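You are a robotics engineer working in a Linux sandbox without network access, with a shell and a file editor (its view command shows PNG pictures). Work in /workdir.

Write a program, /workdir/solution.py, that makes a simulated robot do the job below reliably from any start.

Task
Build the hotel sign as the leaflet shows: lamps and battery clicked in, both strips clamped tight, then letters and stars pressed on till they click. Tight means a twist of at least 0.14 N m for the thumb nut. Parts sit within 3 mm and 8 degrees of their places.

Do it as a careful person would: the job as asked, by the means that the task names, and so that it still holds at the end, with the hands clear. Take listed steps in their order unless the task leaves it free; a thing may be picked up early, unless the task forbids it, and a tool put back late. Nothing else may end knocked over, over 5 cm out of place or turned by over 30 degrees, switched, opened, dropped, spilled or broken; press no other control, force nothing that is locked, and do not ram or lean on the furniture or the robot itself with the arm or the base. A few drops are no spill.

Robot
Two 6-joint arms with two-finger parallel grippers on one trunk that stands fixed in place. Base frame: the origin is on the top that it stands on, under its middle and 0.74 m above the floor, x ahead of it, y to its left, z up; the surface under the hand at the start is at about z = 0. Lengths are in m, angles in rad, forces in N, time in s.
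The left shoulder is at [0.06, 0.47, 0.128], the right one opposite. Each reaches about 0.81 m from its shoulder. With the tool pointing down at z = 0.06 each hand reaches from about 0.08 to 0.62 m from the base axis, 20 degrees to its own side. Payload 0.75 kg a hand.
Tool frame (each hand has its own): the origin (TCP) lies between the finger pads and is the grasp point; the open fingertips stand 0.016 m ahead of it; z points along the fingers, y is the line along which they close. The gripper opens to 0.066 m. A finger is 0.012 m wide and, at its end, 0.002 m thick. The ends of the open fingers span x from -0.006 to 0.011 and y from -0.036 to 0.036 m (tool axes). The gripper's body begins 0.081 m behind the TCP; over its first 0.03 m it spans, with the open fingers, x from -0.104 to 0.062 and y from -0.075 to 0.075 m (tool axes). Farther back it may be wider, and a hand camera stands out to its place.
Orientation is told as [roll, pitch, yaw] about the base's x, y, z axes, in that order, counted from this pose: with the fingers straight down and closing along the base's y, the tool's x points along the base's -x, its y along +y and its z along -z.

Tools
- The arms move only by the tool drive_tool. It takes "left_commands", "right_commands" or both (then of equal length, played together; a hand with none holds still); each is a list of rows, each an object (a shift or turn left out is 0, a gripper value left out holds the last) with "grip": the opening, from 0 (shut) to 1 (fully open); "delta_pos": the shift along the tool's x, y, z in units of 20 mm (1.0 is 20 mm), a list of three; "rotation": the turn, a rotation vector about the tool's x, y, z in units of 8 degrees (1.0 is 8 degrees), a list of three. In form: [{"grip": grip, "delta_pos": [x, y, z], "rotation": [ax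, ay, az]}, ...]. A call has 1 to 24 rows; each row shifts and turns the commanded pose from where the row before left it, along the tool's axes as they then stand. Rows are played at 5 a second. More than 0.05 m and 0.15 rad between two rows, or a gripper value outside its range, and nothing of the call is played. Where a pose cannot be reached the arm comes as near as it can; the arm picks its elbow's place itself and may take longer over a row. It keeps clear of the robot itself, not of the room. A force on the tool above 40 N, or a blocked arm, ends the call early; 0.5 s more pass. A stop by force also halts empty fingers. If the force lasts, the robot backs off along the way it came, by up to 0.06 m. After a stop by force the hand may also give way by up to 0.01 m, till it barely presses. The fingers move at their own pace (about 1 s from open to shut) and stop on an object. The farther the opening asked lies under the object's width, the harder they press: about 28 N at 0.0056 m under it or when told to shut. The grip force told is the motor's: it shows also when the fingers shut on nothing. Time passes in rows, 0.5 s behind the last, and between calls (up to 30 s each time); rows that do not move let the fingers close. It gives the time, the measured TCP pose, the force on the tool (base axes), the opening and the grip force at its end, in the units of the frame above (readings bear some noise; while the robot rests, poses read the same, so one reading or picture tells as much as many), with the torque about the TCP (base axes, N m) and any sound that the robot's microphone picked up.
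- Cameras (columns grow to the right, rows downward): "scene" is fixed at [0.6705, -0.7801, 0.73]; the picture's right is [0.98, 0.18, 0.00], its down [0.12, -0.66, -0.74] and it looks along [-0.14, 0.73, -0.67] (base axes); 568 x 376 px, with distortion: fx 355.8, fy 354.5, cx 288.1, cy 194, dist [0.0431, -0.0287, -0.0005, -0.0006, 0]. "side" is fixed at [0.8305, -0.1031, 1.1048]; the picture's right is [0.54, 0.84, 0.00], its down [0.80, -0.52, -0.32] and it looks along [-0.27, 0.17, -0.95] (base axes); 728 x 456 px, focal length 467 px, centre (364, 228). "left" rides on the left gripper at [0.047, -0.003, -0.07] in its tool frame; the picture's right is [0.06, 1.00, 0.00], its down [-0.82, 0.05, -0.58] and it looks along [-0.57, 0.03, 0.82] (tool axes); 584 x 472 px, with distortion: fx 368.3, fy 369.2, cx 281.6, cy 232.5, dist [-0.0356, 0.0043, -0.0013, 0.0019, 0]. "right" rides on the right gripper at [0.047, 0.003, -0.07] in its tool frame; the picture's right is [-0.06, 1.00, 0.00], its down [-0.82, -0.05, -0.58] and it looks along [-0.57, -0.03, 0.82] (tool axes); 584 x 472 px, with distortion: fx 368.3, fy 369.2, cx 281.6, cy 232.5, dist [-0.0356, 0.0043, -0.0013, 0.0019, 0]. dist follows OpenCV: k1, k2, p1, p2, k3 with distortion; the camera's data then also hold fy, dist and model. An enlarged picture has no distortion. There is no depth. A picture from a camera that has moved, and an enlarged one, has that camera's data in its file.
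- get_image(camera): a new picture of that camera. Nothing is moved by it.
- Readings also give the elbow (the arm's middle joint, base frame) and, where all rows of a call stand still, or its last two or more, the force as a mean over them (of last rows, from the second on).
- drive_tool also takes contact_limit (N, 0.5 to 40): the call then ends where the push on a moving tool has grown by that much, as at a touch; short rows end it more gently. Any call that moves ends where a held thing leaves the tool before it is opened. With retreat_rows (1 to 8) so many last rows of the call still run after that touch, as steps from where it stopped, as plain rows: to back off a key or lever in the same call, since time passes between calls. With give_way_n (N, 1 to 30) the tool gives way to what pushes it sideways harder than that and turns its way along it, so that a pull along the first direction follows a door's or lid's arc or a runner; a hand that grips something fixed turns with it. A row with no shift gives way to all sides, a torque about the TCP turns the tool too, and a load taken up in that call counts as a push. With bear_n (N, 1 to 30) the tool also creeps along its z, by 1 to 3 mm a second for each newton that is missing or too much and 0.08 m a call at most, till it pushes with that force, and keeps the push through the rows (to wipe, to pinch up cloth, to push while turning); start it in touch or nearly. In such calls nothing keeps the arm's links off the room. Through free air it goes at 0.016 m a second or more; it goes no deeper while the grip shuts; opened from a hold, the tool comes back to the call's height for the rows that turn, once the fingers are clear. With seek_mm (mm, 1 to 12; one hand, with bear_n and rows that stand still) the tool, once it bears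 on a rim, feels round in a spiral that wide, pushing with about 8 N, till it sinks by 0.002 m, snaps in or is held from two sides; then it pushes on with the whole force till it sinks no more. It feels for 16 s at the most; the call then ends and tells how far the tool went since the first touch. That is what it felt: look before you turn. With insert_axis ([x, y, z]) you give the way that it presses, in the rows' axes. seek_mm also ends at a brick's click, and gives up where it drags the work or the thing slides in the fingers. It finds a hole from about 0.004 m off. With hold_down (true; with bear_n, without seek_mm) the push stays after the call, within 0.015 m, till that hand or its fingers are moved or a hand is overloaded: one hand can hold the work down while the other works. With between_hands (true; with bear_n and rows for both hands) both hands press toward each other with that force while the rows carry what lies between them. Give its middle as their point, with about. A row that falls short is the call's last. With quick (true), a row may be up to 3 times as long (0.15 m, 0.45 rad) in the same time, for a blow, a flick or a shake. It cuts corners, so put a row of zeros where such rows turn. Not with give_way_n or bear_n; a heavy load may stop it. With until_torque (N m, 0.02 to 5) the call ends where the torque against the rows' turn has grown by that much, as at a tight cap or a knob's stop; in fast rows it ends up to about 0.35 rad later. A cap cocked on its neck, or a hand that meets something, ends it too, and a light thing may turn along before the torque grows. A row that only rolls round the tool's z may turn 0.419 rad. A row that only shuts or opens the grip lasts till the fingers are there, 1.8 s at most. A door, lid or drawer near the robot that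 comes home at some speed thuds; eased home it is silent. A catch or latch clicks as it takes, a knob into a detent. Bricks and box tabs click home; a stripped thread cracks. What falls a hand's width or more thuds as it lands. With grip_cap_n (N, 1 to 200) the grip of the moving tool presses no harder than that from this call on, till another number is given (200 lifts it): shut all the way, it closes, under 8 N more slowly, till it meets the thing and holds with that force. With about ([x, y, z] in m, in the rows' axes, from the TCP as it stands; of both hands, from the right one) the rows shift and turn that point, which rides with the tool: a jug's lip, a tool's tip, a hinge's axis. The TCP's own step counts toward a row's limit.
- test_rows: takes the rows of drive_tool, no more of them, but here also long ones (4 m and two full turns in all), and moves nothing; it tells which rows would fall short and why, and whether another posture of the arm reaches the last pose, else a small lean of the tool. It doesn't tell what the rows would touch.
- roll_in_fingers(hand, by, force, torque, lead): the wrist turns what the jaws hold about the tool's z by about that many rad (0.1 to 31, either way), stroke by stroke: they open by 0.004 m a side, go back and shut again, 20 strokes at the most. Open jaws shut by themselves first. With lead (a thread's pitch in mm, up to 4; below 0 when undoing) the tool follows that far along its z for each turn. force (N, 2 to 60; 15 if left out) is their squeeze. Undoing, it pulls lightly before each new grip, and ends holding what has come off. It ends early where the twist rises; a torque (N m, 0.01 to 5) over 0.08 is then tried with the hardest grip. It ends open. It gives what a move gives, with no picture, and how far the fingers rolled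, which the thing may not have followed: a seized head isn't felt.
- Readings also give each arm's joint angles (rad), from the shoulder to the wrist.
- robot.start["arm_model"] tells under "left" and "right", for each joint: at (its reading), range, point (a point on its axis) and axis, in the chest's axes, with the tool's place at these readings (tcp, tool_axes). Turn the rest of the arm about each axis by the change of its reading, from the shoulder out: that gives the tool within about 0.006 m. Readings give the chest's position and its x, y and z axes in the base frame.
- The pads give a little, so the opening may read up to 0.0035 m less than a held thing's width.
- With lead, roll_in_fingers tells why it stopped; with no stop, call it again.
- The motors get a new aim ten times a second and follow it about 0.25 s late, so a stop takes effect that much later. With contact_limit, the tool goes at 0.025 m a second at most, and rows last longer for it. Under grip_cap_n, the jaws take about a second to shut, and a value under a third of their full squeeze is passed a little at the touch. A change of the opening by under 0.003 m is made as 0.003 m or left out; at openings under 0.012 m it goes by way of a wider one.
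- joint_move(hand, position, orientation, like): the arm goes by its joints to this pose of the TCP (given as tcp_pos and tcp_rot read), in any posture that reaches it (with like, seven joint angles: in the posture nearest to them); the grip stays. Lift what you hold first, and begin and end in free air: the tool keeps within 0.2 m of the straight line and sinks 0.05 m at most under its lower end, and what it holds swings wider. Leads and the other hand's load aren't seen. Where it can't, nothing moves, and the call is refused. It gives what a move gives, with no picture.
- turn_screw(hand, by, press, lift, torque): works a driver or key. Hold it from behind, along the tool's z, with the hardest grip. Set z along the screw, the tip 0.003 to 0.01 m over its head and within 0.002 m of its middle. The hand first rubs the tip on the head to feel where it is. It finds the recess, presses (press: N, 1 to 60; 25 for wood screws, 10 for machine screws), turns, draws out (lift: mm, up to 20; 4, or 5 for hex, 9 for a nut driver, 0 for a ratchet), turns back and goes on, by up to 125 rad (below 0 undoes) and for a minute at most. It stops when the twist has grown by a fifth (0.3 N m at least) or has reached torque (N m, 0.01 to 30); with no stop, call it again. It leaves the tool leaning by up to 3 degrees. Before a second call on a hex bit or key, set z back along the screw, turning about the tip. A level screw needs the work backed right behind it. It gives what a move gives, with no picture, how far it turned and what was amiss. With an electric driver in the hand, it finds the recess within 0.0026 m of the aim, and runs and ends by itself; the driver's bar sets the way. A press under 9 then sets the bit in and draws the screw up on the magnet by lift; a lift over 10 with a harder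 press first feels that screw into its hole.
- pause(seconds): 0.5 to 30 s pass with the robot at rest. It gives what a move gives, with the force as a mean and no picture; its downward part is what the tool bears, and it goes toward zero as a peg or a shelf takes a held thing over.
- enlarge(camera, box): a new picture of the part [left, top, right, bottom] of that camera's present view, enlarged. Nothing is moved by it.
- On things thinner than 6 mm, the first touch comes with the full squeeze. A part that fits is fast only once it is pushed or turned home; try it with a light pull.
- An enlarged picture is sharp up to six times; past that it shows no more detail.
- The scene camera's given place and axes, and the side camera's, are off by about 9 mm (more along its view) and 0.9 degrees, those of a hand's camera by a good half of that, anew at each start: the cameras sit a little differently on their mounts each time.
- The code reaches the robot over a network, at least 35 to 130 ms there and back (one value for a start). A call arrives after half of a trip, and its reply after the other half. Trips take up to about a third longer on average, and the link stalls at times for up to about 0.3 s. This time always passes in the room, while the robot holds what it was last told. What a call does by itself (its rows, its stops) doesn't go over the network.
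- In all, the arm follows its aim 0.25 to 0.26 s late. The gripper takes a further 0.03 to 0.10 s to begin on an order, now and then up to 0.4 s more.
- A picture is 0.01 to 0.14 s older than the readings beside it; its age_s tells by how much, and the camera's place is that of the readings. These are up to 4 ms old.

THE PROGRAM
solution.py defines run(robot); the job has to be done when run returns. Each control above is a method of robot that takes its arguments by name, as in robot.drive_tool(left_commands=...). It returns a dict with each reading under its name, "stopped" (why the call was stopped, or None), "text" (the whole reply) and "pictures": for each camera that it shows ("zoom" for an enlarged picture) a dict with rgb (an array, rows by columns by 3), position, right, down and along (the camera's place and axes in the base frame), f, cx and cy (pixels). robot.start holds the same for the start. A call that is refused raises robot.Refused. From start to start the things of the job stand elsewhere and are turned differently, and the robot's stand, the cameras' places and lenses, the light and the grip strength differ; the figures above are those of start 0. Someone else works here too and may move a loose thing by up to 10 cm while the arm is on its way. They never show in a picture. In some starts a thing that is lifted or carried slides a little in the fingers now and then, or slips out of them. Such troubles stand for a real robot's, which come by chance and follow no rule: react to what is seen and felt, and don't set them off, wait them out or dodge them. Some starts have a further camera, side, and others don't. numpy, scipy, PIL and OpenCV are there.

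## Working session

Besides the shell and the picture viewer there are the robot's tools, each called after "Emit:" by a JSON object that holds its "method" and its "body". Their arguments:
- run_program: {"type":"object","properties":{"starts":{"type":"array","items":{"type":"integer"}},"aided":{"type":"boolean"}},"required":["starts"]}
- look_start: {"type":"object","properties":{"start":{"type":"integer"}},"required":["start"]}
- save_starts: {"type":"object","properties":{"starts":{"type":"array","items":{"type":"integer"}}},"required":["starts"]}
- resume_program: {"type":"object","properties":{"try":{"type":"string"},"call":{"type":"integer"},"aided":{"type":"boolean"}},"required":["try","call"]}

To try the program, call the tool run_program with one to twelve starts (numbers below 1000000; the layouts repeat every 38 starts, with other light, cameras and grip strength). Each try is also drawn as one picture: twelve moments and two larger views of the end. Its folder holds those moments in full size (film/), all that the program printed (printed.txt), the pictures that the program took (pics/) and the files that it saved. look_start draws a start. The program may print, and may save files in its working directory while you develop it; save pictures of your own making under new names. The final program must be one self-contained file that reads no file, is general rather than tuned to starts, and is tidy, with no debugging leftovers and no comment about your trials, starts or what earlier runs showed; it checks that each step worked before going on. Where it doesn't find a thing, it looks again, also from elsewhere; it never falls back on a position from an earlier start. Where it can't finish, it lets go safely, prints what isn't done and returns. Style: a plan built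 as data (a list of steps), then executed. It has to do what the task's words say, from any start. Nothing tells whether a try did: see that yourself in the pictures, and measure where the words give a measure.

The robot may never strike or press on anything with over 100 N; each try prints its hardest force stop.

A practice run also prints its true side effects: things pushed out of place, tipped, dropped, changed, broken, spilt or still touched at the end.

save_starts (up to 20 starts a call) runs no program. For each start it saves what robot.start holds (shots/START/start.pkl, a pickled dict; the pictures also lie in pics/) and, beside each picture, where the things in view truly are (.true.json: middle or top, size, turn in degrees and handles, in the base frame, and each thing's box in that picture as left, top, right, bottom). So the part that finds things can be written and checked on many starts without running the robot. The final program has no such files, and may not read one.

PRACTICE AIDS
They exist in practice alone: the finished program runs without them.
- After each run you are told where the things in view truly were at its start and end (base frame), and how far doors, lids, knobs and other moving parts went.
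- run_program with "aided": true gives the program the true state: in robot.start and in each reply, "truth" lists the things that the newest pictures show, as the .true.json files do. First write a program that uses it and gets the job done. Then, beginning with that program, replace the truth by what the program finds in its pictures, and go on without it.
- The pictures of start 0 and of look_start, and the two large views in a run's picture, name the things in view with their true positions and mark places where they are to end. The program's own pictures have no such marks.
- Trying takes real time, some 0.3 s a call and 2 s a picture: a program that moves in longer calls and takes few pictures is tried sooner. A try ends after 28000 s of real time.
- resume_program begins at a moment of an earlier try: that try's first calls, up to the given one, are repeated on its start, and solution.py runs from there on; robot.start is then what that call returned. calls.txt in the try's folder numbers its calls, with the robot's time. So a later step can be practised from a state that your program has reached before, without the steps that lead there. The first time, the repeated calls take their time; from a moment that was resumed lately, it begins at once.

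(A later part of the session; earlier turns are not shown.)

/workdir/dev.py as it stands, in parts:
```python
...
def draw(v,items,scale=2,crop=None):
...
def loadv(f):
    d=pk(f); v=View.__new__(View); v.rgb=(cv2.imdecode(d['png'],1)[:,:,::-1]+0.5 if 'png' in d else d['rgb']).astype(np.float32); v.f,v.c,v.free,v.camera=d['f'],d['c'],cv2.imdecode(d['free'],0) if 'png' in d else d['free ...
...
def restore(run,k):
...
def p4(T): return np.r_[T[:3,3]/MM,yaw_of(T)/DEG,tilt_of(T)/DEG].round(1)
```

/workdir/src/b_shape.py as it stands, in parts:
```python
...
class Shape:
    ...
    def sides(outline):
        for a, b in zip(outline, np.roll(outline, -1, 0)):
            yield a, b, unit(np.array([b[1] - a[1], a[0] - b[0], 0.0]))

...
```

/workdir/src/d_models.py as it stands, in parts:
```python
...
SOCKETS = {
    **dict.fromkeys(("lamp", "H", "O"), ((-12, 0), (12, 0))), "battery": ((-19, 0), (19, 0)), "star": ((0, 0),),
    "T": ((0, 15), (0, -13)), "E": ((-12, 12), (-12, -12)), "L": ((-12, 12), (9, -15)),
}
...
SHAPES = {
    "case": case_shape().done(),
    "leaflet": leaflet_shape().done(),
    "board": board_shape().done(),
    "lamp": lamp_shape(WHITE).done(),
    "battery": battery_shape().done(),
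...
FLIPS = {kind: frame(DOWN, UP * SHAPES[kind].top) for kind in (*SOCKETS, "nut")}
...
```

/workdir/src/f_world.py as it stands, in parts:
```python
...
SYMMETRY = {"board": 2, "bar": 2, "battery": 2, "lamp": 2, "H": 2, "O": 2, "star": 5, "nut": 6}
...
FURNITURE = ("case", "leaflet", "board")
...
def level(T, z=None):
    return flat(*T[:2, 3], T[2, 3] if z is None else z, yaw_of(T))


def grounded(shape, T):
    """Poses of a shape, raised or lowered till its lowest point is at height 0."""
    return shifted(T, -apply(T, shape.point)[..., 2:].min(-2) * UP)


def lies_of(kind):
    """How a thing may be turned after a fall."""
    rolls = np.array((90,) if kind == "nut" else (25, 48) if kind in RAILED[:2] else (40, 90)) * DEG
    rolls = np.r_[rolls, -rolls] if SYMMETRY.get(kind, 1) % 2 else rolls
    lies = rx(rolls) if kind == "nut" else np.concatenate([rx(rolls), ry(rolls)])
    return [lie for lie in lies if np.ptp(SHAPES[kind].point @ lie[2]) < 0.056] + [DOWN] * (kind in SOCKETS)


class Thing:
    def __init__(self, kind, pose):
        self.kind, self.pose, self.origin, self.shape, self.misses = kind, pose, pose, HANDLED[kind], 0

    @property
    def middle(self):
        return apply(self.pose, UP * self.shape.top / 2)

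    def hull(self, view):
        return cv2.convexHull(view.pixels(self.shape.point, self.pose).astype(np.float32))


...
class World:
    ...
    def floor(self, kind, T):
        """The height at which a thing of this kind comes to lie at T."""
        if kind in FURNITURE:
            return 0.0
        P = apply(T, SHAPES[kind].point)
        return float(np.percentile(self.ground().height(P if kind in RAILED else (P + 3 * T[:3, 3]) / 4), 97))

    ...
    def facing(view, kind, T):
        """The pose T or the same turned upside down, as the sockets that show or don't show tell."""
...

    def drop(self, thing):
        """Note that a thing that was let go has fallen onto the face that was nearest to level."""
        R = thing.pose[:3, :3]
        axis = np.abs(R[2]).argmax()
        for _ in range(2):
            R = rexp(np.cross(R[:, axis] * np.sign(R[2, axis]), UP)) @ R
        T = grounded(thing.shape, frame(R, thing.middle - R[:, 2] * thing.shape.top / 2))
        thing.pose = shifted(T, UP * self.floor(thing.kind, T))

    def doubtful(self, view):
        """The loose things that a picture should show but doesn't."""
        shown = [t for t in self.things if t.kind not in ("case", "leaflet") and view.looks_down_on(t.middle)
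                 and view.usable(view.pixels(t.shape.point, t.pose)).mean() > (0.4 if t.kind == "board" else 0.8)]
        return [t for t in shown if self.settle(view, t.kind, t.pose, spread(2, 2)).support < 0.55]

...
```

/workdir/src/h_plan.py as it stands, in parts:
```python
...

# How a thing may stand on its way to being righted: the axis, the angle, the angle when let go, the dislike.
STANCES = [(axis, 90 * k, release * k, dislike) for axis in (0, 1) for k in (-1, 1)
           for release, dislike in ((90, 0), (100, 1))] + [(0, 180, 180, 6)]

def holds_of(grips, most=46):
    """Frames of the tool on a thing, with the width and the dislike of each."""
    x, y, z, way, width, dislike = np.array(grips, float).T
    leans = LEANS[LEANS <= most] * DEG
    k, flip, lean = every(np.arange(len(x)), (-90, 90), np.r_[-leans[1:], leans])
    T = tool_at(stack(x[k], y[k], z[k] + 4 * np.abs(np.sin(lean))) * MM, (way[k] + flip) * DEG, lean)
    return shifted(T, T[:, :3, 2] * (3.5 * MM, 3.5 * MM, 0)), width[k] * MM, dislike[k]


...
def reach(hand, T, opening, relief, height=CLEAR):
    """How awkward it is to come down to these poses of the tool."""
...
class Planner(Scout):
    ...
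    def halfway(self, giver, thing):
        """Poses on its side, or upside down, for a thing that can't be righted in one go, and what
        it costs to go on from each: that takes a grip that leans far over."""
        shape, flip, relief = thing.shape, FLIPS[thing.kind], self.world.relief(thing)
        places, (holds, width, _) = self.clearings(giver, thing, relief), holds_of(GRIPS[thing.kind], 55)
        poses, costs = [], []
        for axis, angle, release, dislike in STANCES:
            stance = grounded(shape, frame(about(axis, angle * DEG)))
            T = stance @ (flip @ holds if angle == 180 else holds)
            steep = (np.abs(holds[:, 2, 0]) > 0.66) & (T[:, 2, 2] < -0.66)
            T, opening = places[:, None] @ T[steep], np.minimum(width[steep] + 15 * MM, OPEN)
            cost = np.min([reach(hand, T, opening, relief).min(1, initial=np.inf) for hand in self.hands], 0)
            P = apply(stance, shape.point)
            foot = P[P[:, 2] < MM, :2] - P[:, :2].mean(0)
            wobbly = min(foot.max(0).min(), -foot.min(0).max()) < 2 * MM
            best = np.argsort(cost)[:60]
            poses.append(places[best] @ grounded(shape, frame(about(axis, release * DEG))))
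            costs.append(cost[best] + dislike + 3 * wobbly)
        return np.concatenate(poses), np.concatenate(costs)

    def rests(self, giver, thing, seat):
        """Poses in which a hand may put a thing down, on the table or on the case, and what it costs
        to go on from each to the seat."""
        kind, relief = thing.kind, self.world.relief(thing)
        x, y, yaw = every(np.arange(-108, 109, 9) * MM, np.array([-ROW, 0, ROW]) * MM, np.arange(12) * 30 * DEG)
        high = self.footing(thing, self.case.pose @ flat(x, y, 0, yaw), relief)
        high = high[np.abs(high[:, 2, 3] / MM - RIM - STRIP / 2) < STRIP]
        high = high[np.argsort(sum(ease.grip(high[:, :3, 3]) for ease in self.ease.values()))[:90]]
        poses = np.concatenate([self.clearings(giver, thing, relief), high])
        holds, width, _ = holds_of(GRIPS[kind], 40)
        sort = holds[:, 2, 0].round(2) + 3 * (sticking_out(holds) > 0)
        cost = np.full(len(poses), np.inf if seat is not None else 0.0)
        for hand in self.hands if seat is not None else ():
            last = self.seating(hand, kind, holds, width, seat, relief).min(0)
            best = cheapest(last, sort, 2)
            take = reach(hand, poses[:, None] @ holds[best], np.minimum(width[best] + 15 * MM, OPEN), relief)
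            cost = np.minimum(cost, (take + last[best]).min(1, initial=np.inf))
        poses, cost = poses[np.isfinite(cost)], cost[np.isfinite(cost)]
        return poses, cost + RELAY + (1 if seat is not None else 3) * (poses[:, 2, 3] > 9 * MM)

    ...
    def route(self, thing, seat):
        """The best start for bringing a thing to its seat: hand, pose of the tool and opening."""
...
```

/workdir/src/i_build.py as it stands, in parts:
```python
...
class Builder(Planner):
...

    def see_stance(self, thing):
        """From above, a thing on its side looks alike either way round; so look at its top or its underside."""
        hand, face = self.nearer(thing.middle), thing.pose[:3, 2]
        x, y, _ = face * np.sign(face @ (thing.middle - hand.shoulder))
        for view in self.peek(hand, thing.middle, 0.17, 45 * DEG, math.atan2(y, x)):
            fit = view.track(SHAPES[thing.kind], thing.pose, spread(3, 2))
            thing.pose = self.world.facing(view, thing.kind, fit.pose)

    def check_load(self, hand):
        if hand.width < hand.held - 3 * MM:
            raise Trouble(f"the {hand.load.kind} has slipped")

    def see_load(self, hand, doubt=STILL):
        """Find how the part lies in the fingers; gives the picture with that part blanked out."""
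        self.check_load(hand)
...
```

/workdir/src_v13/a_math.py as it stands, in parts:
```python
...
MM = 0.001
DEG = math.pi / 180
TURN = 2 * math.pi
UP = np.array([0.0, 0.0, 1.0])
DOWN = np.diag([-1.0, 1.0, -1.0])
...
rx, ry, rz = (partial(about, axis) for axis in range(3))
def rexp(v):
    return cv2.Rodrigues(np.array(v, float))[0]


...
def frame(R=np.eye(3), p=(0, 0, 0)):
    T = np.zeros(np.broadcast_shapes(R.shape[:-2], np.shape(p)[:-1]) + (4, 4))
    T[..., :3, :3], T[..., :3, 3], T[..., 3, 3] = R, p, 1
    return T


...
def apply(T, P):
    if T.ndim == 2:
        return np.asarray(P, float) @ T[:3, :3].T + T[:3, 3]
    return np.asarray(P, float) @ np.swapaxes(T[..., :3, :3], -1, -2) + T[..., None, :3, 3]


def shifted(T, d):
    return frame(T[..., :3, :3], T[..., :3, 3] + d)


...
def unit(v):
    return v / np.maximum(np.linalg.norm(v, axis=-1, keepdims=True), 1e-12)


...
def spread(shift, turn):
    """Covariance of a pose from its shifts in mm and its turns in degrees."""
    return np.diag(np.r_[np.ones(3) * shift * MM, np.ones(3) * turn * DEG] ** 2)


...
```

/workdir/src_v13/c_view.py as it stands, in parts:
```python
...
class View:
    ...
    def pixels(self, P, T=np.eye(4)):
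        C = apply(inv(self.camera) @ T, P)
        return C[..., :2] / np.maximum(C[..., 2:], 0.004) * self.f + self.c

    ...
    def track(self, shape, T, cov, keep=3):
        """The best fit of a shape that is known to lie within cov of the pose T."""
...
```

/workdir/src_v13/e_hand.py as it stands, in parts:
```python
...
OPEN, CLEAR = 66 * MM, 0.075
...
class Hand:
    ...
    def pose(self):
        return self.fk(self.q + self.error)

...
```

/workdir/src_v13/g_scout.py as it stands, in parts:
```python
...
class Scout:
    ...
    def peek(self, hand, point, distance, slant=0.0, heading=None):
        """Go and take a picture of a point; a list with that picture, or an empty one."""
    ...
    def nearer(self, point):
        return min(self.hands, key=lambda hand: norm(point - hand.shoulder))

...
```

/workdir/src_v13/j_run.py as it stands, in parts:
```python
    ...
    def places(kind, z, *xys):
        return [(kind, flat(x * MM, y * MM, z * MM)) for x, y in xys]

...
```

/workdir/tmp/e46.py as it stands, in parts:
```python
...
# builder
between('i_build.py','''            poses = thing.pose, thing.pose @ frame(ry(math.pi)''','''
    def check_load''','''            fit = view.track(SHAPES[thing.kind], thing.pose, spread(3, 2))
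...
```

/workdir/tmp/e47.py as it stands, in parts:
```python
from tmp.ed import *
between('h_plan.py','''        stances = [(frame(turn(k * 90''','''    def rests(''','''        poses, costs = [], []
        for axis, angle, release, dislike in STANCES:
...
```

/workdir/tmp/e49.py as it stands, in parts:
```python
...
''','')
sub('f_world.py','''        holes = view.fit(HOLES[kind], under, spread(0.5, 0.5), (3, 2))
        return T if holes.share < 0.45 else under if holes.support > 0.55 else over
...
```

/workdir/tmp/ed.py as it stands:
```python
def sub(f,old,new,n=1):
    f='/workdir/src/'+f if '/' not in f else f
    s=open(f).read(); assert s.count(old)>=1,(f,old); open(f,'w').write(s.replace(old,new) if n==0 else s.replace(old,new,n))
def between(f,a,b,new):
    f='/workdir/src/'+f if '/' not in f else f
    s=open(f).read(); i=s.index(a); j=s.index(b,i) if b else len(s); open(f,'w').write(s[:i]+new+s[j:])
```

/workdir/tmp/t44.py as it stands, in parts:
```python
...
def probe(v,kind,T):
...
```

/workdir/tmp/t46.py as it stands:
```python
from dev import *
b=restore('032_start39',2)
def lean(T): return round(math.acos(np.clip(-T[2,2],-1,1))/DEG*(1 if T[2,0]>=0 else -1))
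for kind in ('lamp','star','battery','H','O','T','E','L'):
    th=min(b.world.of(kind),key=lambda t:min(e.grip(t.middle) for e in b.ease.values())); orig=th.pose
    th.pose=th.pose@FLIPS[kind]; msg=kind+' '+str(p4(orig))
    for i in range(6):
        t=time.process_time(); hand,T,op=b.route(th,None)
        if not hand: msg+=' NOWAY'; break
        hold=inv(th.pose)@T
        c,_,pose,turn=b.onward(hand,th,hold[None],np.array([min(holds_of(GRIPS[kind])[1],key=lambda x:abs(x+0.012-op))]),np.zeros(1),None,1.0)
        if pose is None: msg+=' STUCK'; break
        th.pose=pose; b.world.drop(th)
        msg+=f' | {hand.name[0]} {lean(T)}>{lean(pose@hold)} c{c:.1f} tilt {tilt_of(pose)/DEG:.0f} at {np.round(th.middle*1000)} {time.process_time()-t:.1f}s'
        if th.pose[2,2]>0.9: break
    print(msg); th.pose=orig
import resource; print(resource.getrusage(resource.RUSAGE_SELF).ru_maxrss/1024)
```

```bash
cd /workdir && export PYTHONPATH=$PYTHONPATH:.:tmp && cp -r src src_v14 && cat > tmp/e50.py <<'E'
from ed import *
between('f_world.py','def lies_of(kind):','class Thing:','''def stances_of(kind, fold=1, roll=TURN / 4):
    """The turns in which a part stands firmly on its side, its top facing along -y; of those that
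    are alike by this fold of symmetry, only one."""
    shape, angles = SHAPES[kind], {}
    middle = np.argwhere(shape.height > 0).mean(0)[::-1] * shape.CELL + shape.corner
    for a, b, out in shape.sides(cv2.convexHull(shape.solids[0][0].astype(np.float32))[:, 0]):
        if min((middle - a) @ unit(b - a), (b - middle) @ unit(b - a)) > 3 * MM:
            angle = math.atan2(-out[0], -out[1])
            angles[round(angle / DEG) % (360 // fold)] = angle
    return rx(roll) @ rz(np.array(list(angles.values())))


def lies_of(kind):
    """How a thing may be turned after a fall."""
    fold = SYMMETRY.get(kind, 1)
    if kind == "nut":
        return [rx(TURN / 4)]
    rolls = np.array((40,) if kind in SOCKETS else (40, 90) if kind == "bar" else (25, 48)) * DEG
    rolls = np.r_[rolls, -rolls] if fold % 2 else rolls
    lies = [*rx(rolls), *ry(rolls), *([*stances_of(kind, fold), DOWN] if kind in SOCKETS else [])]
    return [lie for lie in lies if np.ptp(SHAPES[kind].point @ lie[2]) < 0.056]


''')
between('f_world.py','    def drop(self, thing):','    def doubtful','''    def stood(self, thing, R):
        """The pose of a thing that stands where it is, but turned like this."""
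        T = grounded(thing.shape, frame(R, thing.middle - R[:, 2] * thing.shape.top / 2))
        return shifted(T, UP * self.floor(thing.kind, T))

    def drop(self, thing):
        """Note that a thing that was let go has fallen onto the side that was nearest to level."""
        R = thing.pose[:3, :3]
        ups = np.vstack([UP, -UP, stances_of(thing.kind)[:, 2]])
        up = ups[np.argmax(ups @ R[2])]
        for _ in range(2):
            R = rexp(np.cross(R @ up, UP)) @ R
        thing.pose = self.stood(thing, R)

''')
between('h_plan.py','\n# How a thing may stand on its way','\ndef holds_of','\n')
between('h_plan.py','        poses, costs = [], []\n        for axis','    def rests(','''        ways = [(R, R, holds, 0) for R in stances_of(thing.kind)] + [(DOWN, DOWN, flip @ holds, 6)]
        ways += [(R, rx(10 * DEG) @ R, holds, 1) for R in stances_of(thing.kind)]
        poses, costs = [], []
        for stance, release, grips, dislike in ways:
            T = grounded(shape, frame(stance)) @ grips
            steep = (np.abs(holds[:, 2, 0]) > 0.66) & (T[:, 2, 2] < -0.66)
            T, opening = places[:, None] @ T[steep], np.minimum(width[steep] + 15 * MM, OPEN)
            cost = np.min([reach(hand, T, opening, relief).min(1, initial=np.inf) for hand in self.hands], 0)
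            best = np.argsort(cost)[:60]
            poses.append(places[best] @ grounded(shape, frame(release)))
            costs.append(cost[best] + dislike)
        return np.concatenate(poses), np.concatenate(costs)

''')
sub('f_world.py','def stances_of(kind, fold=1, roll=TURN / 4):','def stances_of(kind, fold=1):')
sub('f_world.py','rx(roll) @ rz(np.array','rx(TURN / 4) @ rz(np.array')
between('i_build.py','    def see_stance(','    def check_load','''    def see_stance(self, thing):
        """From above, a thing on its side looks alike whichever side that is; so look at its face."""
        hand, face, world = self.nearer(thing.middle), thing.pose[:3, 2], self.world
        x, y, _ = face * np.sign(face @ (thing.middle - hand.shoulder))
        for view in self.peek(hand, thing.middle, 0.17, 45 * DEG, math.atan2(y, x)):
            fit = view.track(SHAPES[thing.kind], thing.pose, spread(3, 2))
            if thing.kind in SOCKETS and abs(face[2]) < 0.5:
                ways = rz(math.atan2(face[0], -face[1]) + np.array([[0], [math.pi]])) @ stances_of(thing.kind)
                for R in ways.reshape(-1, 3, 3):
                    other = view.track(SHAPES[thing.kind], world.stood(thing, R), spread(5, 3))
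                    fit = other if other.support > fit.support + 0.05 else fit
            thing.pose = world.facing(view, thing.kind, fit.pose)

''')
E
python3 tmp/e50.py && cat > tmp/t50.py <<'E'
from dev import *
for k in SHAPES:
    if k in FURNITURE: continue
    S=stances_of(k); print(k,len(S),len(lies_of(k)),[np.round(-R[2,:2],2).tolist() for R in S], [round(np.ptp(SHAPES[k].point@R[2])*1000) for R in S])
b=restore('033_start40',1)
class H: pass
for run,n,kind in (('40',96,'L'),('40',101,'L'),('40',106,'L'),('40',120,'L'),('40',55,'star'),('67',62,'star'),('70',54,'star')):
    v,P=loadv(glob.glob('runs/033_start%s/v%03d_*.pkl'%(run,n))[0]); b=restore('033_start'+run,1)
    th=Thing(kind,P[0]); b.peek=lambda *a:[v]; t=time.process_time(); b.see_stance(th); print(run,n,p4(P[0]),p4(th.pose),th.pose[2,:3],v.track(SHAPES[kind],th.pose,spread(1,1)).support,time.process_time()-t)
    ims=globals().setdefault('ims',[]); ims.append(draw(v,[(th.shape,th.pose)],3,(*v.pixels(th.middle,np.eye(4)),80)))
    b.world.things=[t for t in b.world.things if not(t.kind==kind and kind!='star')]+[th]
    h,T,op=b.route(th,None); print('   route',h and (h.name,T[:3,2],op))
cv2.imwrite('tmp/o.png',np.vstack([np.hstack(ims[:4]),np.hstack(ims[4:]+[0*ims[0]])]))
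E
python3 tmp/t50.py && python3 tmp/t46.py
```

```text
lamp 4 5 [[1.0, -0.0], [0.0, 1.0], [-1.0, -0.0], [-0.0, -1.0]] [42, 18, 42, 18]
battery 4 4 [[1.0, -0.0], [0.0, 1.0], [-1.0, -0.0], [-0.0, -1.0]] [56, 28, 56, 28]
letter strip 4 4 [[1.0, -0.0], [0.0, 1.0], [-1.0, -0.0], [-0.0, -1.0]] [282, 50, 282, 50]
star strip 4 4 [[1.0, -0.0], [0.0, 1.0], [-1.0, -0.0], [-0.0, -1.0]] [282, 50, 282, 50]
bar 4 2 [[1.0, -0.0], [0.0, 1.0], [-1.0, -0.0], [-0.0, -1.0]] [20, 116, 20, 116]
nut 0 1 [] []
star 5 6 [[-0.59, 0.81], [-0.95, -0.31], [-0.0, -1.0], [0.95, -0.31], [0.59, 0.81]] [34, 34, 34, 34, 34]
H 4 5 [[-0.0, -1.0], [1.0, -0.0], [0.0, 1.0], [-1.0, -0.0]] [40, 34, 40, 34]
O 4 5 [[1.0, -0.0], [0.0, 1.0], [-1.0, -0.0], [-0.0, -1.0]] [34, 40, 34, 40]
T 4 9 [[-0.0, -1.0], [0.93, -0.37], [0.0, 1.0], [-0.93, -0.37]] [40, 35, 40, 35]
E 4 9 [[-0.0, -1.0], [1.0, -0.0], [0.0, 1.0], [-1.0, -0.0]] [40, 34, 40, 34]
L 3 8 [[-0.0, -1.0], [0.78, 0.62], [-1.0, -0.0]] [40, 32, 34]
40 96 [295.  420.6  12.5 156.2  99.8] [290.5 419.6  10.1 178.2  90. ] [-0.62 -0.78 -0.  ] 0.7033314886315234 0.9002323800000003
   route None
40 101 [ 283.8  425.5   17.4 -139.8   99.2] [290.2 420.   10.1 178.7  89.9] [-0.62 -0.78  0.  ] 0.7013412255310898 0.7894436899999988
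   route None
40 106 [ 284.2  427.6    8.5 -123.2   88.2] [279.5 411.6   9.2  11.3  89.3] [-0.78 -0.63  0.01] 0.954085425743969 0.725705719999997
   route ('left', array([-0.7 ,  0.36, -0.62]), np.float64(0.025))
40 120 [271.5 435.6   4.  132.8  87.9] [279.1 412.3   9.7  10.9  89.5] [-0.78 -0.63  0.01] 0.9498720424657424 1.073375600000002
   route ('left', array([-0.69,  0.36, -0.62]), np.float64(0.025))
40 55 [315.4 414.8  17.4  46.4  91. ] [ 314.7  416.3   16.1 -171.3   90.1] [-0.6 -0.8 -0. ] 0.7728644083461581 1.1558181679999997
   route ('left', array([ 0.06,  0.62, -0.78]), np.float64(0.047))
67 62 [309.1 234.7  17.8 178.6  88.7] [310.5 234.3  15.6 164.5  90.4] [ 0.96  0.27 -0.01] 0.8002900140324193 0.9782544499999943
   route ('left', array([-0.74,  0.23, -0.64]), np.float64(0.047))
70 54 [460.6 306.7  19.4  11.6  96. ] [460.2 307.6  20.5  11.3  96.9] [-0.23  0.96 -0.12] 0.4378905776643337 0.965156707999995
   route ('left', array([-0.18,  0.55, -0.82]), np.float64(0.047))
lamp [414.8 390.2   5.6  27.1   0.2] | l 43>-47 c18.2 tilt 90 at [325. 336.  21.] 1.8s | l -44>46 c3.3 tilt 0 at [438. 355.  12.] 0.2s
star [449.4 227.6   5.7  62.2   0.2] | l 43>-50 c19.7 tilt 90 at [315. 324.  15.] 2.4s | l -50>43 c3.2 tilt 0 at [450. 218.  11.] 0.2s
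battery [ 612.3 -226.2    6.7   62.7    0.7] | r -43>47 c17.3 tilt 90 at [ 340. -413.   28.] 1.5s | r -47>43 c3.2 tilt 0 at [ 300. -420.    8.] 0.3s
H [543.7 352.5   5.5  89.5   0.6] | l -33>47 c18.3 tilt 100 at [315. 199.  20.] 2.1s | l 35>-55 c4.9 tilt 0 at [563. 343.  12.] 0.2s
O [652.2 241.3   5.  105.8   0.1] | l -43>47 c17.3 tilt 90 at [307. 294.  20.] 1.6s | l -47>43 c3.2 tilt 0 at [300. 293.   7.] 0.2s
T [658.1 324.4   5.6  -3.8   0.4] | l -15>-15 c22.9 tilt 180 at [312. 305.   7.] 1.2s | l 33>-57 c19.0 tilt 90 at [319. 269.  20.] 1.3s | l -47>43 c3.2 tilt 0 at [312. 268.   7.] 0.2s
E [632.6 153.    6.2  75.7  10.6] | l -41>47 c17.3 tilt 90 at [319. 269.  20.] 1.7s | l -44>46 c3.3 tilt 0 at [475. 368.  12.] 0.2s
L [561.  219.    5.4  72.6   0.3] | l -55>35 c17.0 tilt 90 at [319. 294.  20.] 1.0s | l -47>43 c3.2 tilt 0 at [312. 205.   7.] 0.2s
161.484375
```

View /workdir/tmp/o.png

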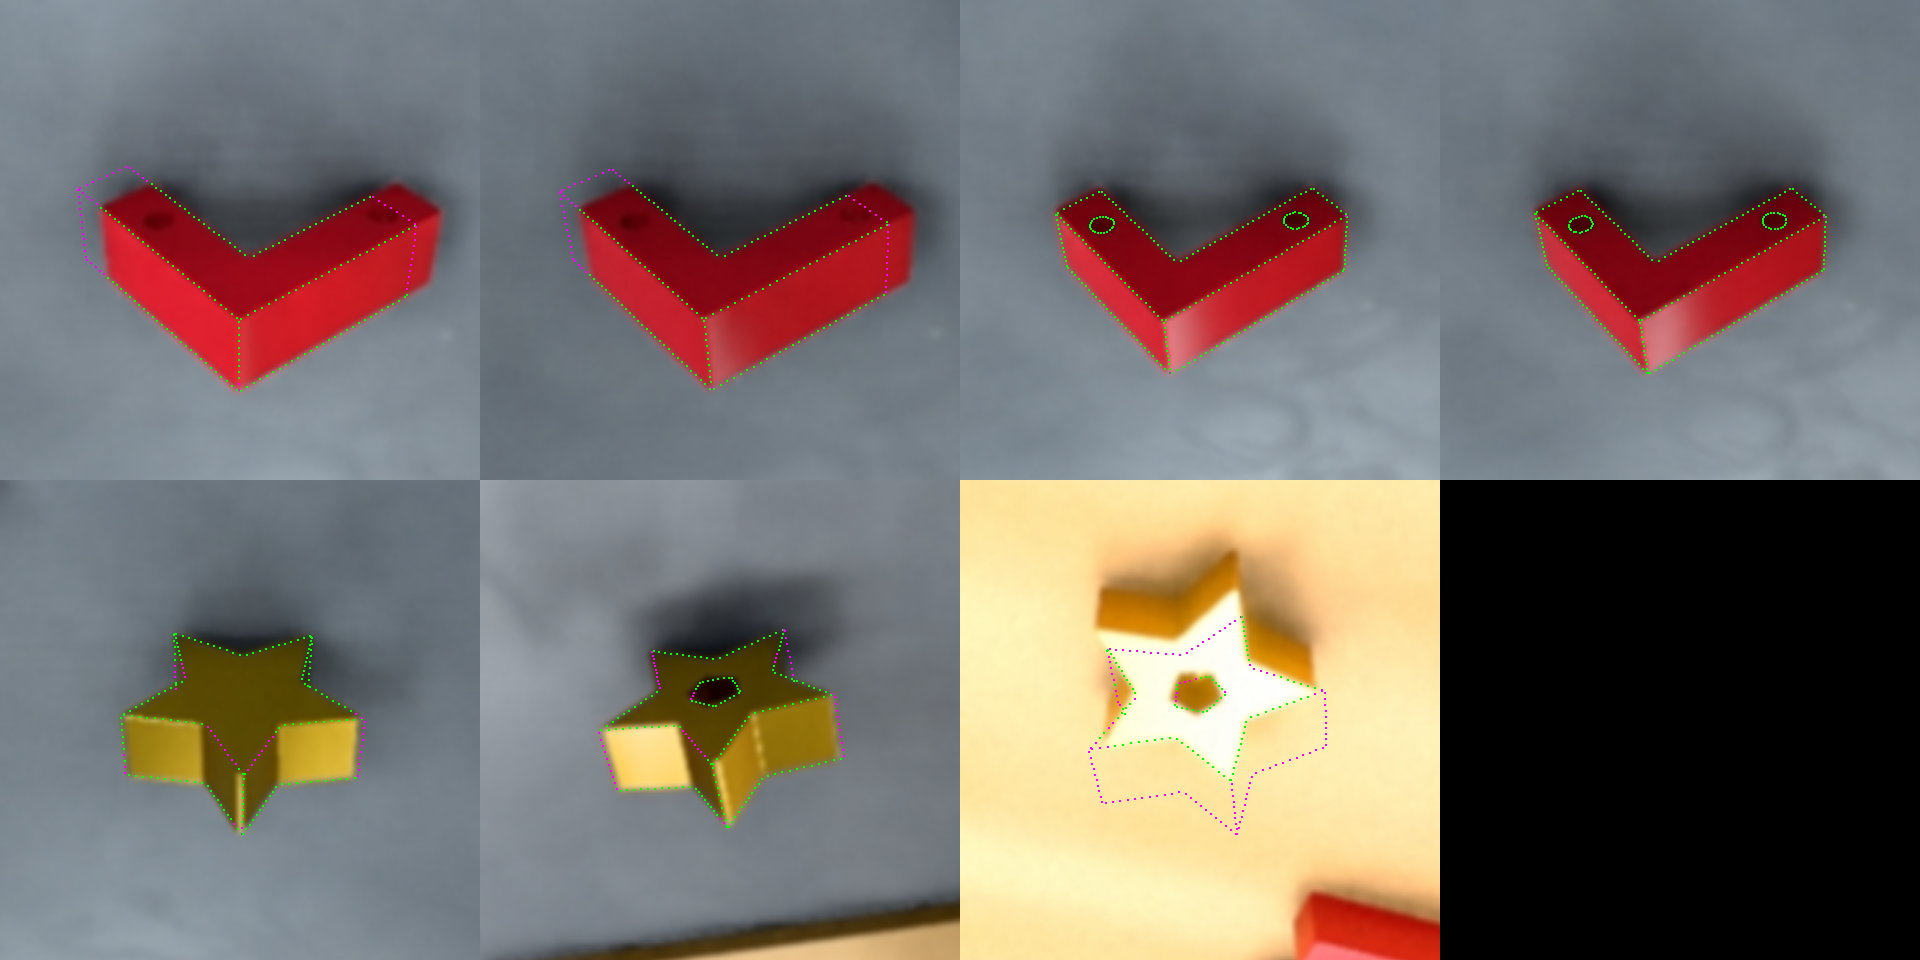

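```bash
cd /workdir && export PYTHONPATH=$PYTHONPATH:.:tmp && cat > tmp/e51.py <<'E'
from ed import *
between('i_build.py','            if thing.kind in SOCKETS and abs(face[2]) < 0.5:','            thing.pose = world.facing','''            ways = rz(math.atan2(face[0], -face[1]) + np.array([[0], [math.pi]])) @ stances_of(thing.kind)
            for R in [*ways.reshape(-1, 3, 3)] * 2 if abs(face[2]) < 0.5 and thing.kind in SOCKETS else ():
                other = view.track(SHAPES[thing.kind], world.stood(thing, R), spread(5, 3))
                if other.support > fit.support + 0.05:
                    fit, thing.pose = other, other.pose
''')
E
python3 tmp/e51.py && python3 tmp/t50.py | tail -14; grep -v '^     ' runs/032_start39/log.txt | cut -c1-150 | grep -B6 -A6 v398; cat tmp/plan.py; grep -h 'TEASE\|SCRUB' runs/032_start*/log.txt | cut -c1-150 | head -40
```

```text
40 96 [295.  420.6  12.5 156.2  99.8] [290.5 419.6  10.1 178.2  90. ] [-0.62 -0.78 -0.  ] 0.7033618744152924 1.2249664599999992
   route None
40 101 [ 283.8  425.5   17.4 -139.8   99.2] [290.2 420.   10.1 178.7  89.9] [-0.62 -0.78  0.  ] 0.7010156709379897 1.0572105300000008
   route None
40 106 [ 284.2  427.6    8.5 -123.2   88.2] [279.4 411.6   9.2  11.3  89.3] [-0.78 -0.63  0.01] 0.9538704159563669 1.0706119580000006
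   route ('left', array([-0.7 ,  0.36, -0.62]), np.float64(0.025))
40 120 [271.5 435.6   4.  132.8  87.9] [279.1 412.3   9.6  11.   89.5] [-0.78 -0.63  0.01] 0.950095416077037 1.1345629200000005
   route ('left', array([-0.69,  0.36, -0.62]), np.float64(0.025))
40 55 [315.4 414.8  17.4  46.4  91. ] [ 314.7  416.3   16.1 -171.3   90.1] [-0.6 -0.8 -0. ] 0.7728644083461581 1.7035676209999977
   route ('left', array([ 0.06,  0.62, -0.78]), np.float64(0.047))
67 62 [309.1 234.7  17.8 178.6  88.7] [310.5 234.3  15.6 164.5  90.4] [ 0.96  0.27 -0.01] 0.8002900140324193 1.9395375499999972
   route ('left', array([-0.74,  0.23, -0.64]), np.float64(0.047))
70 54 [460.6 306.7  19.4  11.6  96. ] [460.2 307.6  20.5  11.3  96.9] [-0.23  0.96 -0.12] 0.4378905776643337 2.1499036599999997
   route ('left', array([-0.18,  0.55, -0.82]), np.float64(0.047))
  confirm L True 0.71 [368.8 -95.5  24.6   8.5  68.1] v394
  route L [ 367  -85   29 -158  116] None
  confirm L False 0.45 [ 366.5  -85.1   29.  -158.   116.2] v395
!!! TROUBLE in pick the L isn't where it seemed to be v396
   case 0.84 [396.6 -11.8   0.2 -82.4   0.1] err [-0.2 -0.6  1.3 -2.1  1.7 -0.8] v397
  find {'L': 1} L [367 -65  29 -82   0]
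  shots v398
  confirm L True 0.71 [366.7 -62.4  27.9 -82.2   0.4] v399
  route L [367 -62  28 -82   0] ('right', 'lean', 0, 'open', 55, 'tip', [-11, 0, 5], 'elbow 0.99')
  thing 0.70 [366.7 -63.   28.  -82.4   0.4] change [ 0.6 -0.1  0.1 -0.3 -0.2 -0.2] v400
  thing 0.66 [366.8 -63.5  27.  -82.3   0.1] change [ 0.5 -0.  -1.1 -0.2  0.3  0.1] v401
  load 0.50 K [13.7 -0.1 19. ] v402
  onward 0.3 ([374, -108, 27, -82, 0], 'SEAT', 'lean', 4, 'elbow 1.10') tip [-9.7  0.1  3.4] firm [0.]
from dev import *
import resource
def load(run):
    n=int(run.split('start')[1])%38; b=Builder(FakeRobot(n)); d=pk(f'runs/{run}/world.pkl')
    for k,T,tr in d['things']:
        b.world.things.append(Thing(k,T))
        if tr: b.world.things[-1].shape=TRAY
    b.calibration.state[:]=d['state']; b.survey=lambda:None; b.look_round(); return b
def p3(T): return np.round(np.r_[T[:2,3]*1000,yaw_of(T)/DEG]).astype(int).tolist()
def lean(T): return round(math.acos(np.clip(-T[2,2],-1,1))/DEG*(1 if T[2,0]>=0 else -1))
def dry(b,trail):
    out=[]
    def drag(hand,hold,width,path):
        b.case.pose=path[-1]; out.append(f'-{hand.name[0]} w{width*1000:.0f} x{apply(hold,TIP)[0]*1000:.0f} l{lean(hold)} n{len(path)}-> {p3(b.case.pose)}')
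    b.drag=drag
    for st in make_plan()[1:-1]:
        t=time.process_time()
        if st.skill is Builder.bring:
            out.append(f'\n  BRING {p3(b.case.pose)}'); trail.append(b.case.pose); b.bring(*st.arguments); out.append('(%.0fs)\n   '%(time.process_time()-t))
        elif st.skill is Builder.tighten:
            c=[b.spindle(h,b.case.pose@st.arguments[1],b.world.relief()) for h in b.hands]; k=int(np.argmin([x[1] for x in c])); out.append('spin %s%d/%.1f;'%('lr'[k],len(c[k][0]),c[k][1]))
        else:
            kind,seat=st.arguments
            if not b.world.of(kind): out.append(f'no {kind};'); continue
            th=min(b.world.of(kind),key=lambda t:min(e.grip(t.middle) for e in b.ease.values())); msg=kind.replace(' strip','S')
            for _ in range(4):
                hand,T,op=b.route(th,b.case.pose@seat)
                if not hand: msg+=' NOWAY'; break
                hold=inv(th.pose)@T
                c,_,pose,turn=b.onward(hand,th,hold[None],np.array([min(holds_of(GRIPS[kind])[1],key=lambda x:abs(x+0.012-op))]),np.zeros(1),b.case.pose@seat,1.0)
                msg+=f' {hand.name[0]}{lean(T)}'
                if pose is None: msg+=' STUCK'; break
                if turn is not None: msg+='=%.1f'%c+('/e%.2f'%hand.ik(pose@hold)[2] if hand.ik(pose@hold)[2]<0.45 else ''); break
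                th.pose=level(pose,b.world.floor(kind,pose)); msg+=">"+("c" if pose[2,3]>0.015 else "")
            b.keep(th,seat); out.append(msg+(' (%.0fs)'%(time.process_time()-t) if time.process_time()-t>8 else '')+';')
    trail.append(b.case.pose)
    return ' '.join(out)
def sketch(b):
    im=np.full((330,520,3),255,np.uint8)
    f=lambda P:np.round(np.c_[(0.65-P[:,1])*400,(0.82-P[:,0])*400]).astype(np.int32)
    for t in b.world.things:
        cv2.polylines(im,[cv2.convexHull(f(apply(t.pose,t.shape.point)))],True,(0,0,0) if t.kind!='leaflet' else (0,140,255))
    for h in b.hands: cv2.circle(im,tuple(f(h.shoulder[None])[0].tolist()),int(0.58*400),(200,200,200))
    return im,f
if __name__=='__main__':
    ims=[]
    for run in sys.argv[1:]:
        t=time.process_time(); b=load(run); t1=time.process_time()-t; im,f=sketch(b); trail=[]
        print(run,'load %.0f'%t1,dry(b,trail),'\n  cpu %.0f MB %.0f'%(time.process_time()-t,resource.getrusage(resource.RUSAGE_SELF).ru_maxrss/1024),flush=True)
        for T,c in zip(trail[1:],((0,0,255),(0,180,0),(255,0,0))):
            cv2.polylines(im,[cv2.convexHull(f(apply(T,OUTLINE)))],True,c); cv2.circle(im,tuple(f(apply(T,[(0.12,-0.035,0)]))[0].tolist()),3,c,-1)
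        cv2.putText(im,run,(5,20),0,0.6,(0,0,0)); cv2.imwrite(f'tmp/plan_{run}.png',im)
  TEASE [1.2 1.9]
  TEASE [-2.2  0.2]
  SCRUB bar
  SCRUB nut
  TEASE [-2.2 -0.2]
  TEASE [-0.5  3.1]
  SCRUB bar
  SCRUB nut
  TEASE [2.1 0.6]
  TEASE [ 1.5 -1.3]
  SCRUB nut
  TEASE [-0.9  2. ]
  TEASE [-1.5 -1.3]
  SCRUB bar
  SCRUB nut
  SCRUB nut
  TEASE [-0.2  2.2]
  TEASE [-2.1 -1. ]
  SCRUB bar
  SCRUB nut
  SCRUB nut
  TEASE [-0.5  2.1]
  TEASE [-0.7 -1.6]
  SCRUB bar
  SCRUB nut
  TEASE [-1.6 -1.5]
  TEASE [ 0.1 -2.3]
  SCRUB bar
  TEASE [0.2 2.2]
  TEASE [ 0.1 -2.4]
  SCRUB bar
```

```bash
cd /workdir && export PYTHONPATH=$PYTHONPATH:.:tmp && cat src/c_view.py | sed -n 60,190p; cat > tmp/t51.py <<'E'
from dev import *
from t44 import probe
for run,n,kind in (('40',96,'L'),('40',101,'L')):
    v,P=loadv(glob.glob('runs/033_start%s/v%03d_*.pkl'%(run,n))[0]); b=restore('033_start'+run,1)
    th=Thing(kind,P[0]); b.peek=lambda *a:[v]; b.see_stance(th); print(probe(v,kind,th.pose),P[0][:3,2],th.pose[:3,2],th.middle)
    f=v.track(SHAPES[kind],th.pose@FLIPS[kind],spread(3,5)); print(f.support,p4(f.pose),apply(f.pose,UP*0.007))
E
python3 tmp/t51.py
```

```text
        cv2.polylines(self.free, [np.round(hull).astype(np.int32)], True, 0, 7)

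    def usable(self, uv):
        ij = np.clip(np.round(uv).astype(int), 0, self.size - 1)
        return self.free[ij[..., 1], ij[..., 0]] > 0

    def edges(self, shape, T):
        """The edge points of a shape at pose T that show: group, pixel, inward normal,
        expected colour change, weight, and how a change of pose moves each along its normal."""
        M = inv(self.camera) @ T
        index, colour, weight = shape.seen_from(inv(M)[:3, 3])
        C = apply(M, shape.point[index])
        uv = self.pixels(shape.point[index], T)
        keep = (C[:, 2] > 0.02) & self.usable(uv)
        index, colour, weight, C, uv = index[keep], colour[keep], weight[keep], C[keep], uv[keep]
        P = shape.point[index]
        plane = unit(np.cross(C, shape.along[index] @ M[:3, :3].T))
        outward = np.where(shape.printed[index, None], 0, shape.face[index]) + shape.other[index]
        plane *= -np.sign((plane * (outward @ M[:3, :3].T)).sum(1, keepdims=True) + 1e-12)
        normal = unit(plane[:, :2] / self.f)
        slope = normal * self.f
        pull = np.c_[slope, -(slope * C[:, :2]).sum(1) / C[:, 2]] / C[:, 2:] @ M[:3, :3]
        return shape.group[index], uv, normal, colour, weight, np.c_[pull, np.cross(P, pull)]

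    def response(self, uv, normal, colour, reach):
        """Strength of the expected edge at whole pixels up to reach along each normal."""
        steps = np.arange(-reach - 1, reach + 2)[None, :, None] * normal[:, None] + uv[:, None]
        aside = normal[:, None, ::-1] * [1, -1]
        profile = sum(self.sample(steps + k * aside) for k in (-1.2, 0, 1.2)) / 3
        change = (profile[:, 2:] - profile[:, :-2]) / 2
        signed = (change * colour[:, None]).sum(2)
        strength = np.where(colour.any(1)[:, None], signed, 0.75 * np.linalg.norm(change, axis=2))
        return np.maximum(strength, 0) * self.usable(steps[:, 1:-1])

    def match(self, uv, normal, colour, reach):
        """Distance along each normal to the likeliest edge, and how clear that edge is (0 to 1)."""
        r = self.response(uv, normal, colour, math.ceil(reach) + 1)
        left, mid, right = r[:, :-2], r[:, 1:-1], r[:, 2:]
        where = np.arange(mid.shape[1]) - mid.shape[1] // 2
        where = where + np.clip(0.5 * (right - left) / np.maximum(2 * mid - left - right, 1e-6), -0.5, 0.5)
        merit = (mid >= left) * (mid >= right) * np.sqrt(mid) * np.exp(-0.9 * (where / reach) ** 2)
        best = (np.arange(len(r)), merit.argmax(1))
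        return where[best], np.clip((mid[best] - 1.5) / 6, 0, 1) * (merit[best] > 0)

    def fit(self, shape, T, cov, reaches=(6, 4, 3, 2, 2), mean=None):
        """Refine the pose T of a shape by its edges; mean and cov tell what is known beforehand."""
        mean = T if mean is None else mean
        prior, play = np.linalg.inv(block_diag(cov, PLAY, PLAY)), np.zeros(6)
        for reach in reaches:
            group, uv, normal, colour, weight, J = self.edges(shape, T)
            if len(uv) < 12:
                return Fit(T, cov)
            J = np.hstack([J] + [J[:, [0, 1, 5]] * (group == k)[:, None] for k in (-1, 1)])
            gap, clear = self.match(uv + normal * (J[:, 6:] @ play)[:, None], normal, colour, reach)
            away, d = np.r_[offset(mean, T), play], np.zeros(12)
            for width in np.geomspace(reach, max(0.3 * reach, 0.6), 4):
                w = weight * clear / (1 + ((gap - J @ d) / width) ** 2) ** 2
                info = J.T @ (J * w[:, None]) + prior
                d = np.linalg.solve(info, J.T @ (w * gap) - prior @ away)
            T, play = T @ nudge(d[:6]), play + d[6:]
            found = clear * np.exp(-0.5 * (gap - J @ d) ** 2)
        whole = shape.seen_from(apply(inv(T), self.camera[:3, 3]))[2].sum()
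        edges = weight.sum()
        return Fit(T, np.linalg.inv(info)[:6, :6], weight @ found / edges, edges / max(whole, 1), edges)

    def slide(self, shape, T, cov, tries=3000, keep=1):
        """The poses among many drawn from cov whose edges agree best with the picture."""
        _, uv, normal, colour, weight, J = self.edges(shape, T)
        if len(uv) < 12:
            return [T]
        pick = np.linspace(0, len(uv) - 1, min(len(uv), 400)).astype(int)
        uv, normal, colour, weight, J = uv[pick], normal[pick], colour[pick], weight[pick], J[pick]
        root = np.linalg.cholesky(cov)
        moves = (J @ root).astype(np.float32)
        scale = float(np.median(np.linalg.norm(moves, axis=1)))
        reach = int(np.clip(3.5 * scale, 6, 70))
        table = np.minimum(self.response(uv, normal, colour, reach), 14) * weight[:, None]
        table = np.pad(table, ((0, 0), (1, 1))).astype(np.float32)
        rows, chance = np.arange(len(uv)) * table.shape[1], np.random.default_rng(1)
        pool, size = np.zeros((1, 6), np.float32), 1.2
        while True:
            blur = max(0.8, 0.22 * size * scale)
            soft = cv2.GaussianBlur(table, (2 * int(3 * blur) + 1, 1), blur) * math.sqrt(blur)
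            drawn = pool[chance.integers(len(pool), size=tries)] + size * chance.standard_normal((tries, 6), np.float32)
            drawn = np.vstack([pool, drawn])
            cells = np.clip(np.rint(drawn @ moves.T).astype(np.int32) + reach + 1, 0, 2 * reach + 2)
            score = soft.ravel()[cells + rows].mean(1) - 0.01 * (drawn ** 2).sum(1)
            order, chosen = np.argsort(-score)[:300], []
            for k in order:
                if all(np.abs(moves @ (drawn[k] - c)).max() > 2 * blur + 1 for c in chosen):
                    chosen.append(drawn[k])
                    if len(chosen) == 8:
                        break
            pool, size, tries = np.array(chosen), size * 0.4, 1500
            if blur <= 0.8:
                return [T @ nudge(root @ c) for c in pool[:keep]]

    def track(self, shape, T, cov, keep=3):
        """The best fit of a shape that is known to lie within cov of the pose T."""
        fits = [self.fit(shape, start, cov, (4, 3, 2, 2), T) for start in self.slide(shape, T, cov, keep=keep)]
        fits.append(self.fit(shape, T, cov))
        prior, most = np.linalg.inv(cov), max(1, *(fit.edges for fit in fits))

        def merit(fit):
            away = offset(T, fit.pose)
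            return fit.evidence / most - 0.003 * away @ prior @ away

        if shape.high[0] > 0.1:
            best = max(fits, key=merit).pose
            fits += [self.fit(shape, best @ flat(x * MM, 0), cov, (3, 2, 2), T) for x in (-3, 3)]
        return max(fits, key=merit)


class Plan:
    """A picture as seen square onto a plane, for finding outlines that lie in or near that plane."""

    LEVELS, PAD = 5, 60

    def __init__(self, view, plane, area, cell):
        coarse = stack(*every(np.arange(area[0], area[1], 0.01), np.arange(area[2], area[3], 0.01)), 0.0)
        seen = coarse[view.usable(view.pixels(coarse, plane))]
        self.plane, self.cell, self.maps, self.empty = plane, cell, {}, len(seen) < 20
        if not self.empty:
            self.corner = seen.min(0) - (0.01, 0.01, 0)
            xs, ys = (np.arange(self.corner[k], seen[:, k].max() + 0.01, cell) for k in (0, 1))
            uv = view.pixels(stack(xs[None], ys[:, None], 0.0), plane)
            seen = view.usable(uv)
            size = np.median(np.linalg.norm(np.diff(uv, axis=0), axis=2)[seen[1:]])
            image = view.sample(uv, cv2.GaussianBlur(view.rgb, (0, 0), 0.35 * size))
            inner = cv2.erode(seen.astype(np.float32), np.ones((3, 3)))[..., None]
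            self.slopes = [cv2.Sobel(image, cv2.CV_32F, 1 - k, k, scale=0.125) * inner for k in (0, 1)]
(np.float32(0.8770394), np.float32(0.7893087), 2, np.float64(0.9021180893596289), np.float64(0.6270864369280926)) [-0.53 -0.83 -0.17] [-0.65 -0.76 -0.  ] [0.29 0.41 0.01]
0.9021180893596289 [279.  412.6   9.3  11.5  89.7] [0.28 0.42 0.01]
(np.float32(0.93638813), np.float32(0.7945688), 2, np.float64(0.857589191968902), np.float64(0.6245904000187797)) [-0.67 -0.72 -0.16] [-0.64 -0.77  0.  ] [0.29 0.41 0.01]
0.857589191968902 [279.  412.7   9.4  11.   89.7] [0.28 0.42 0.01]
```

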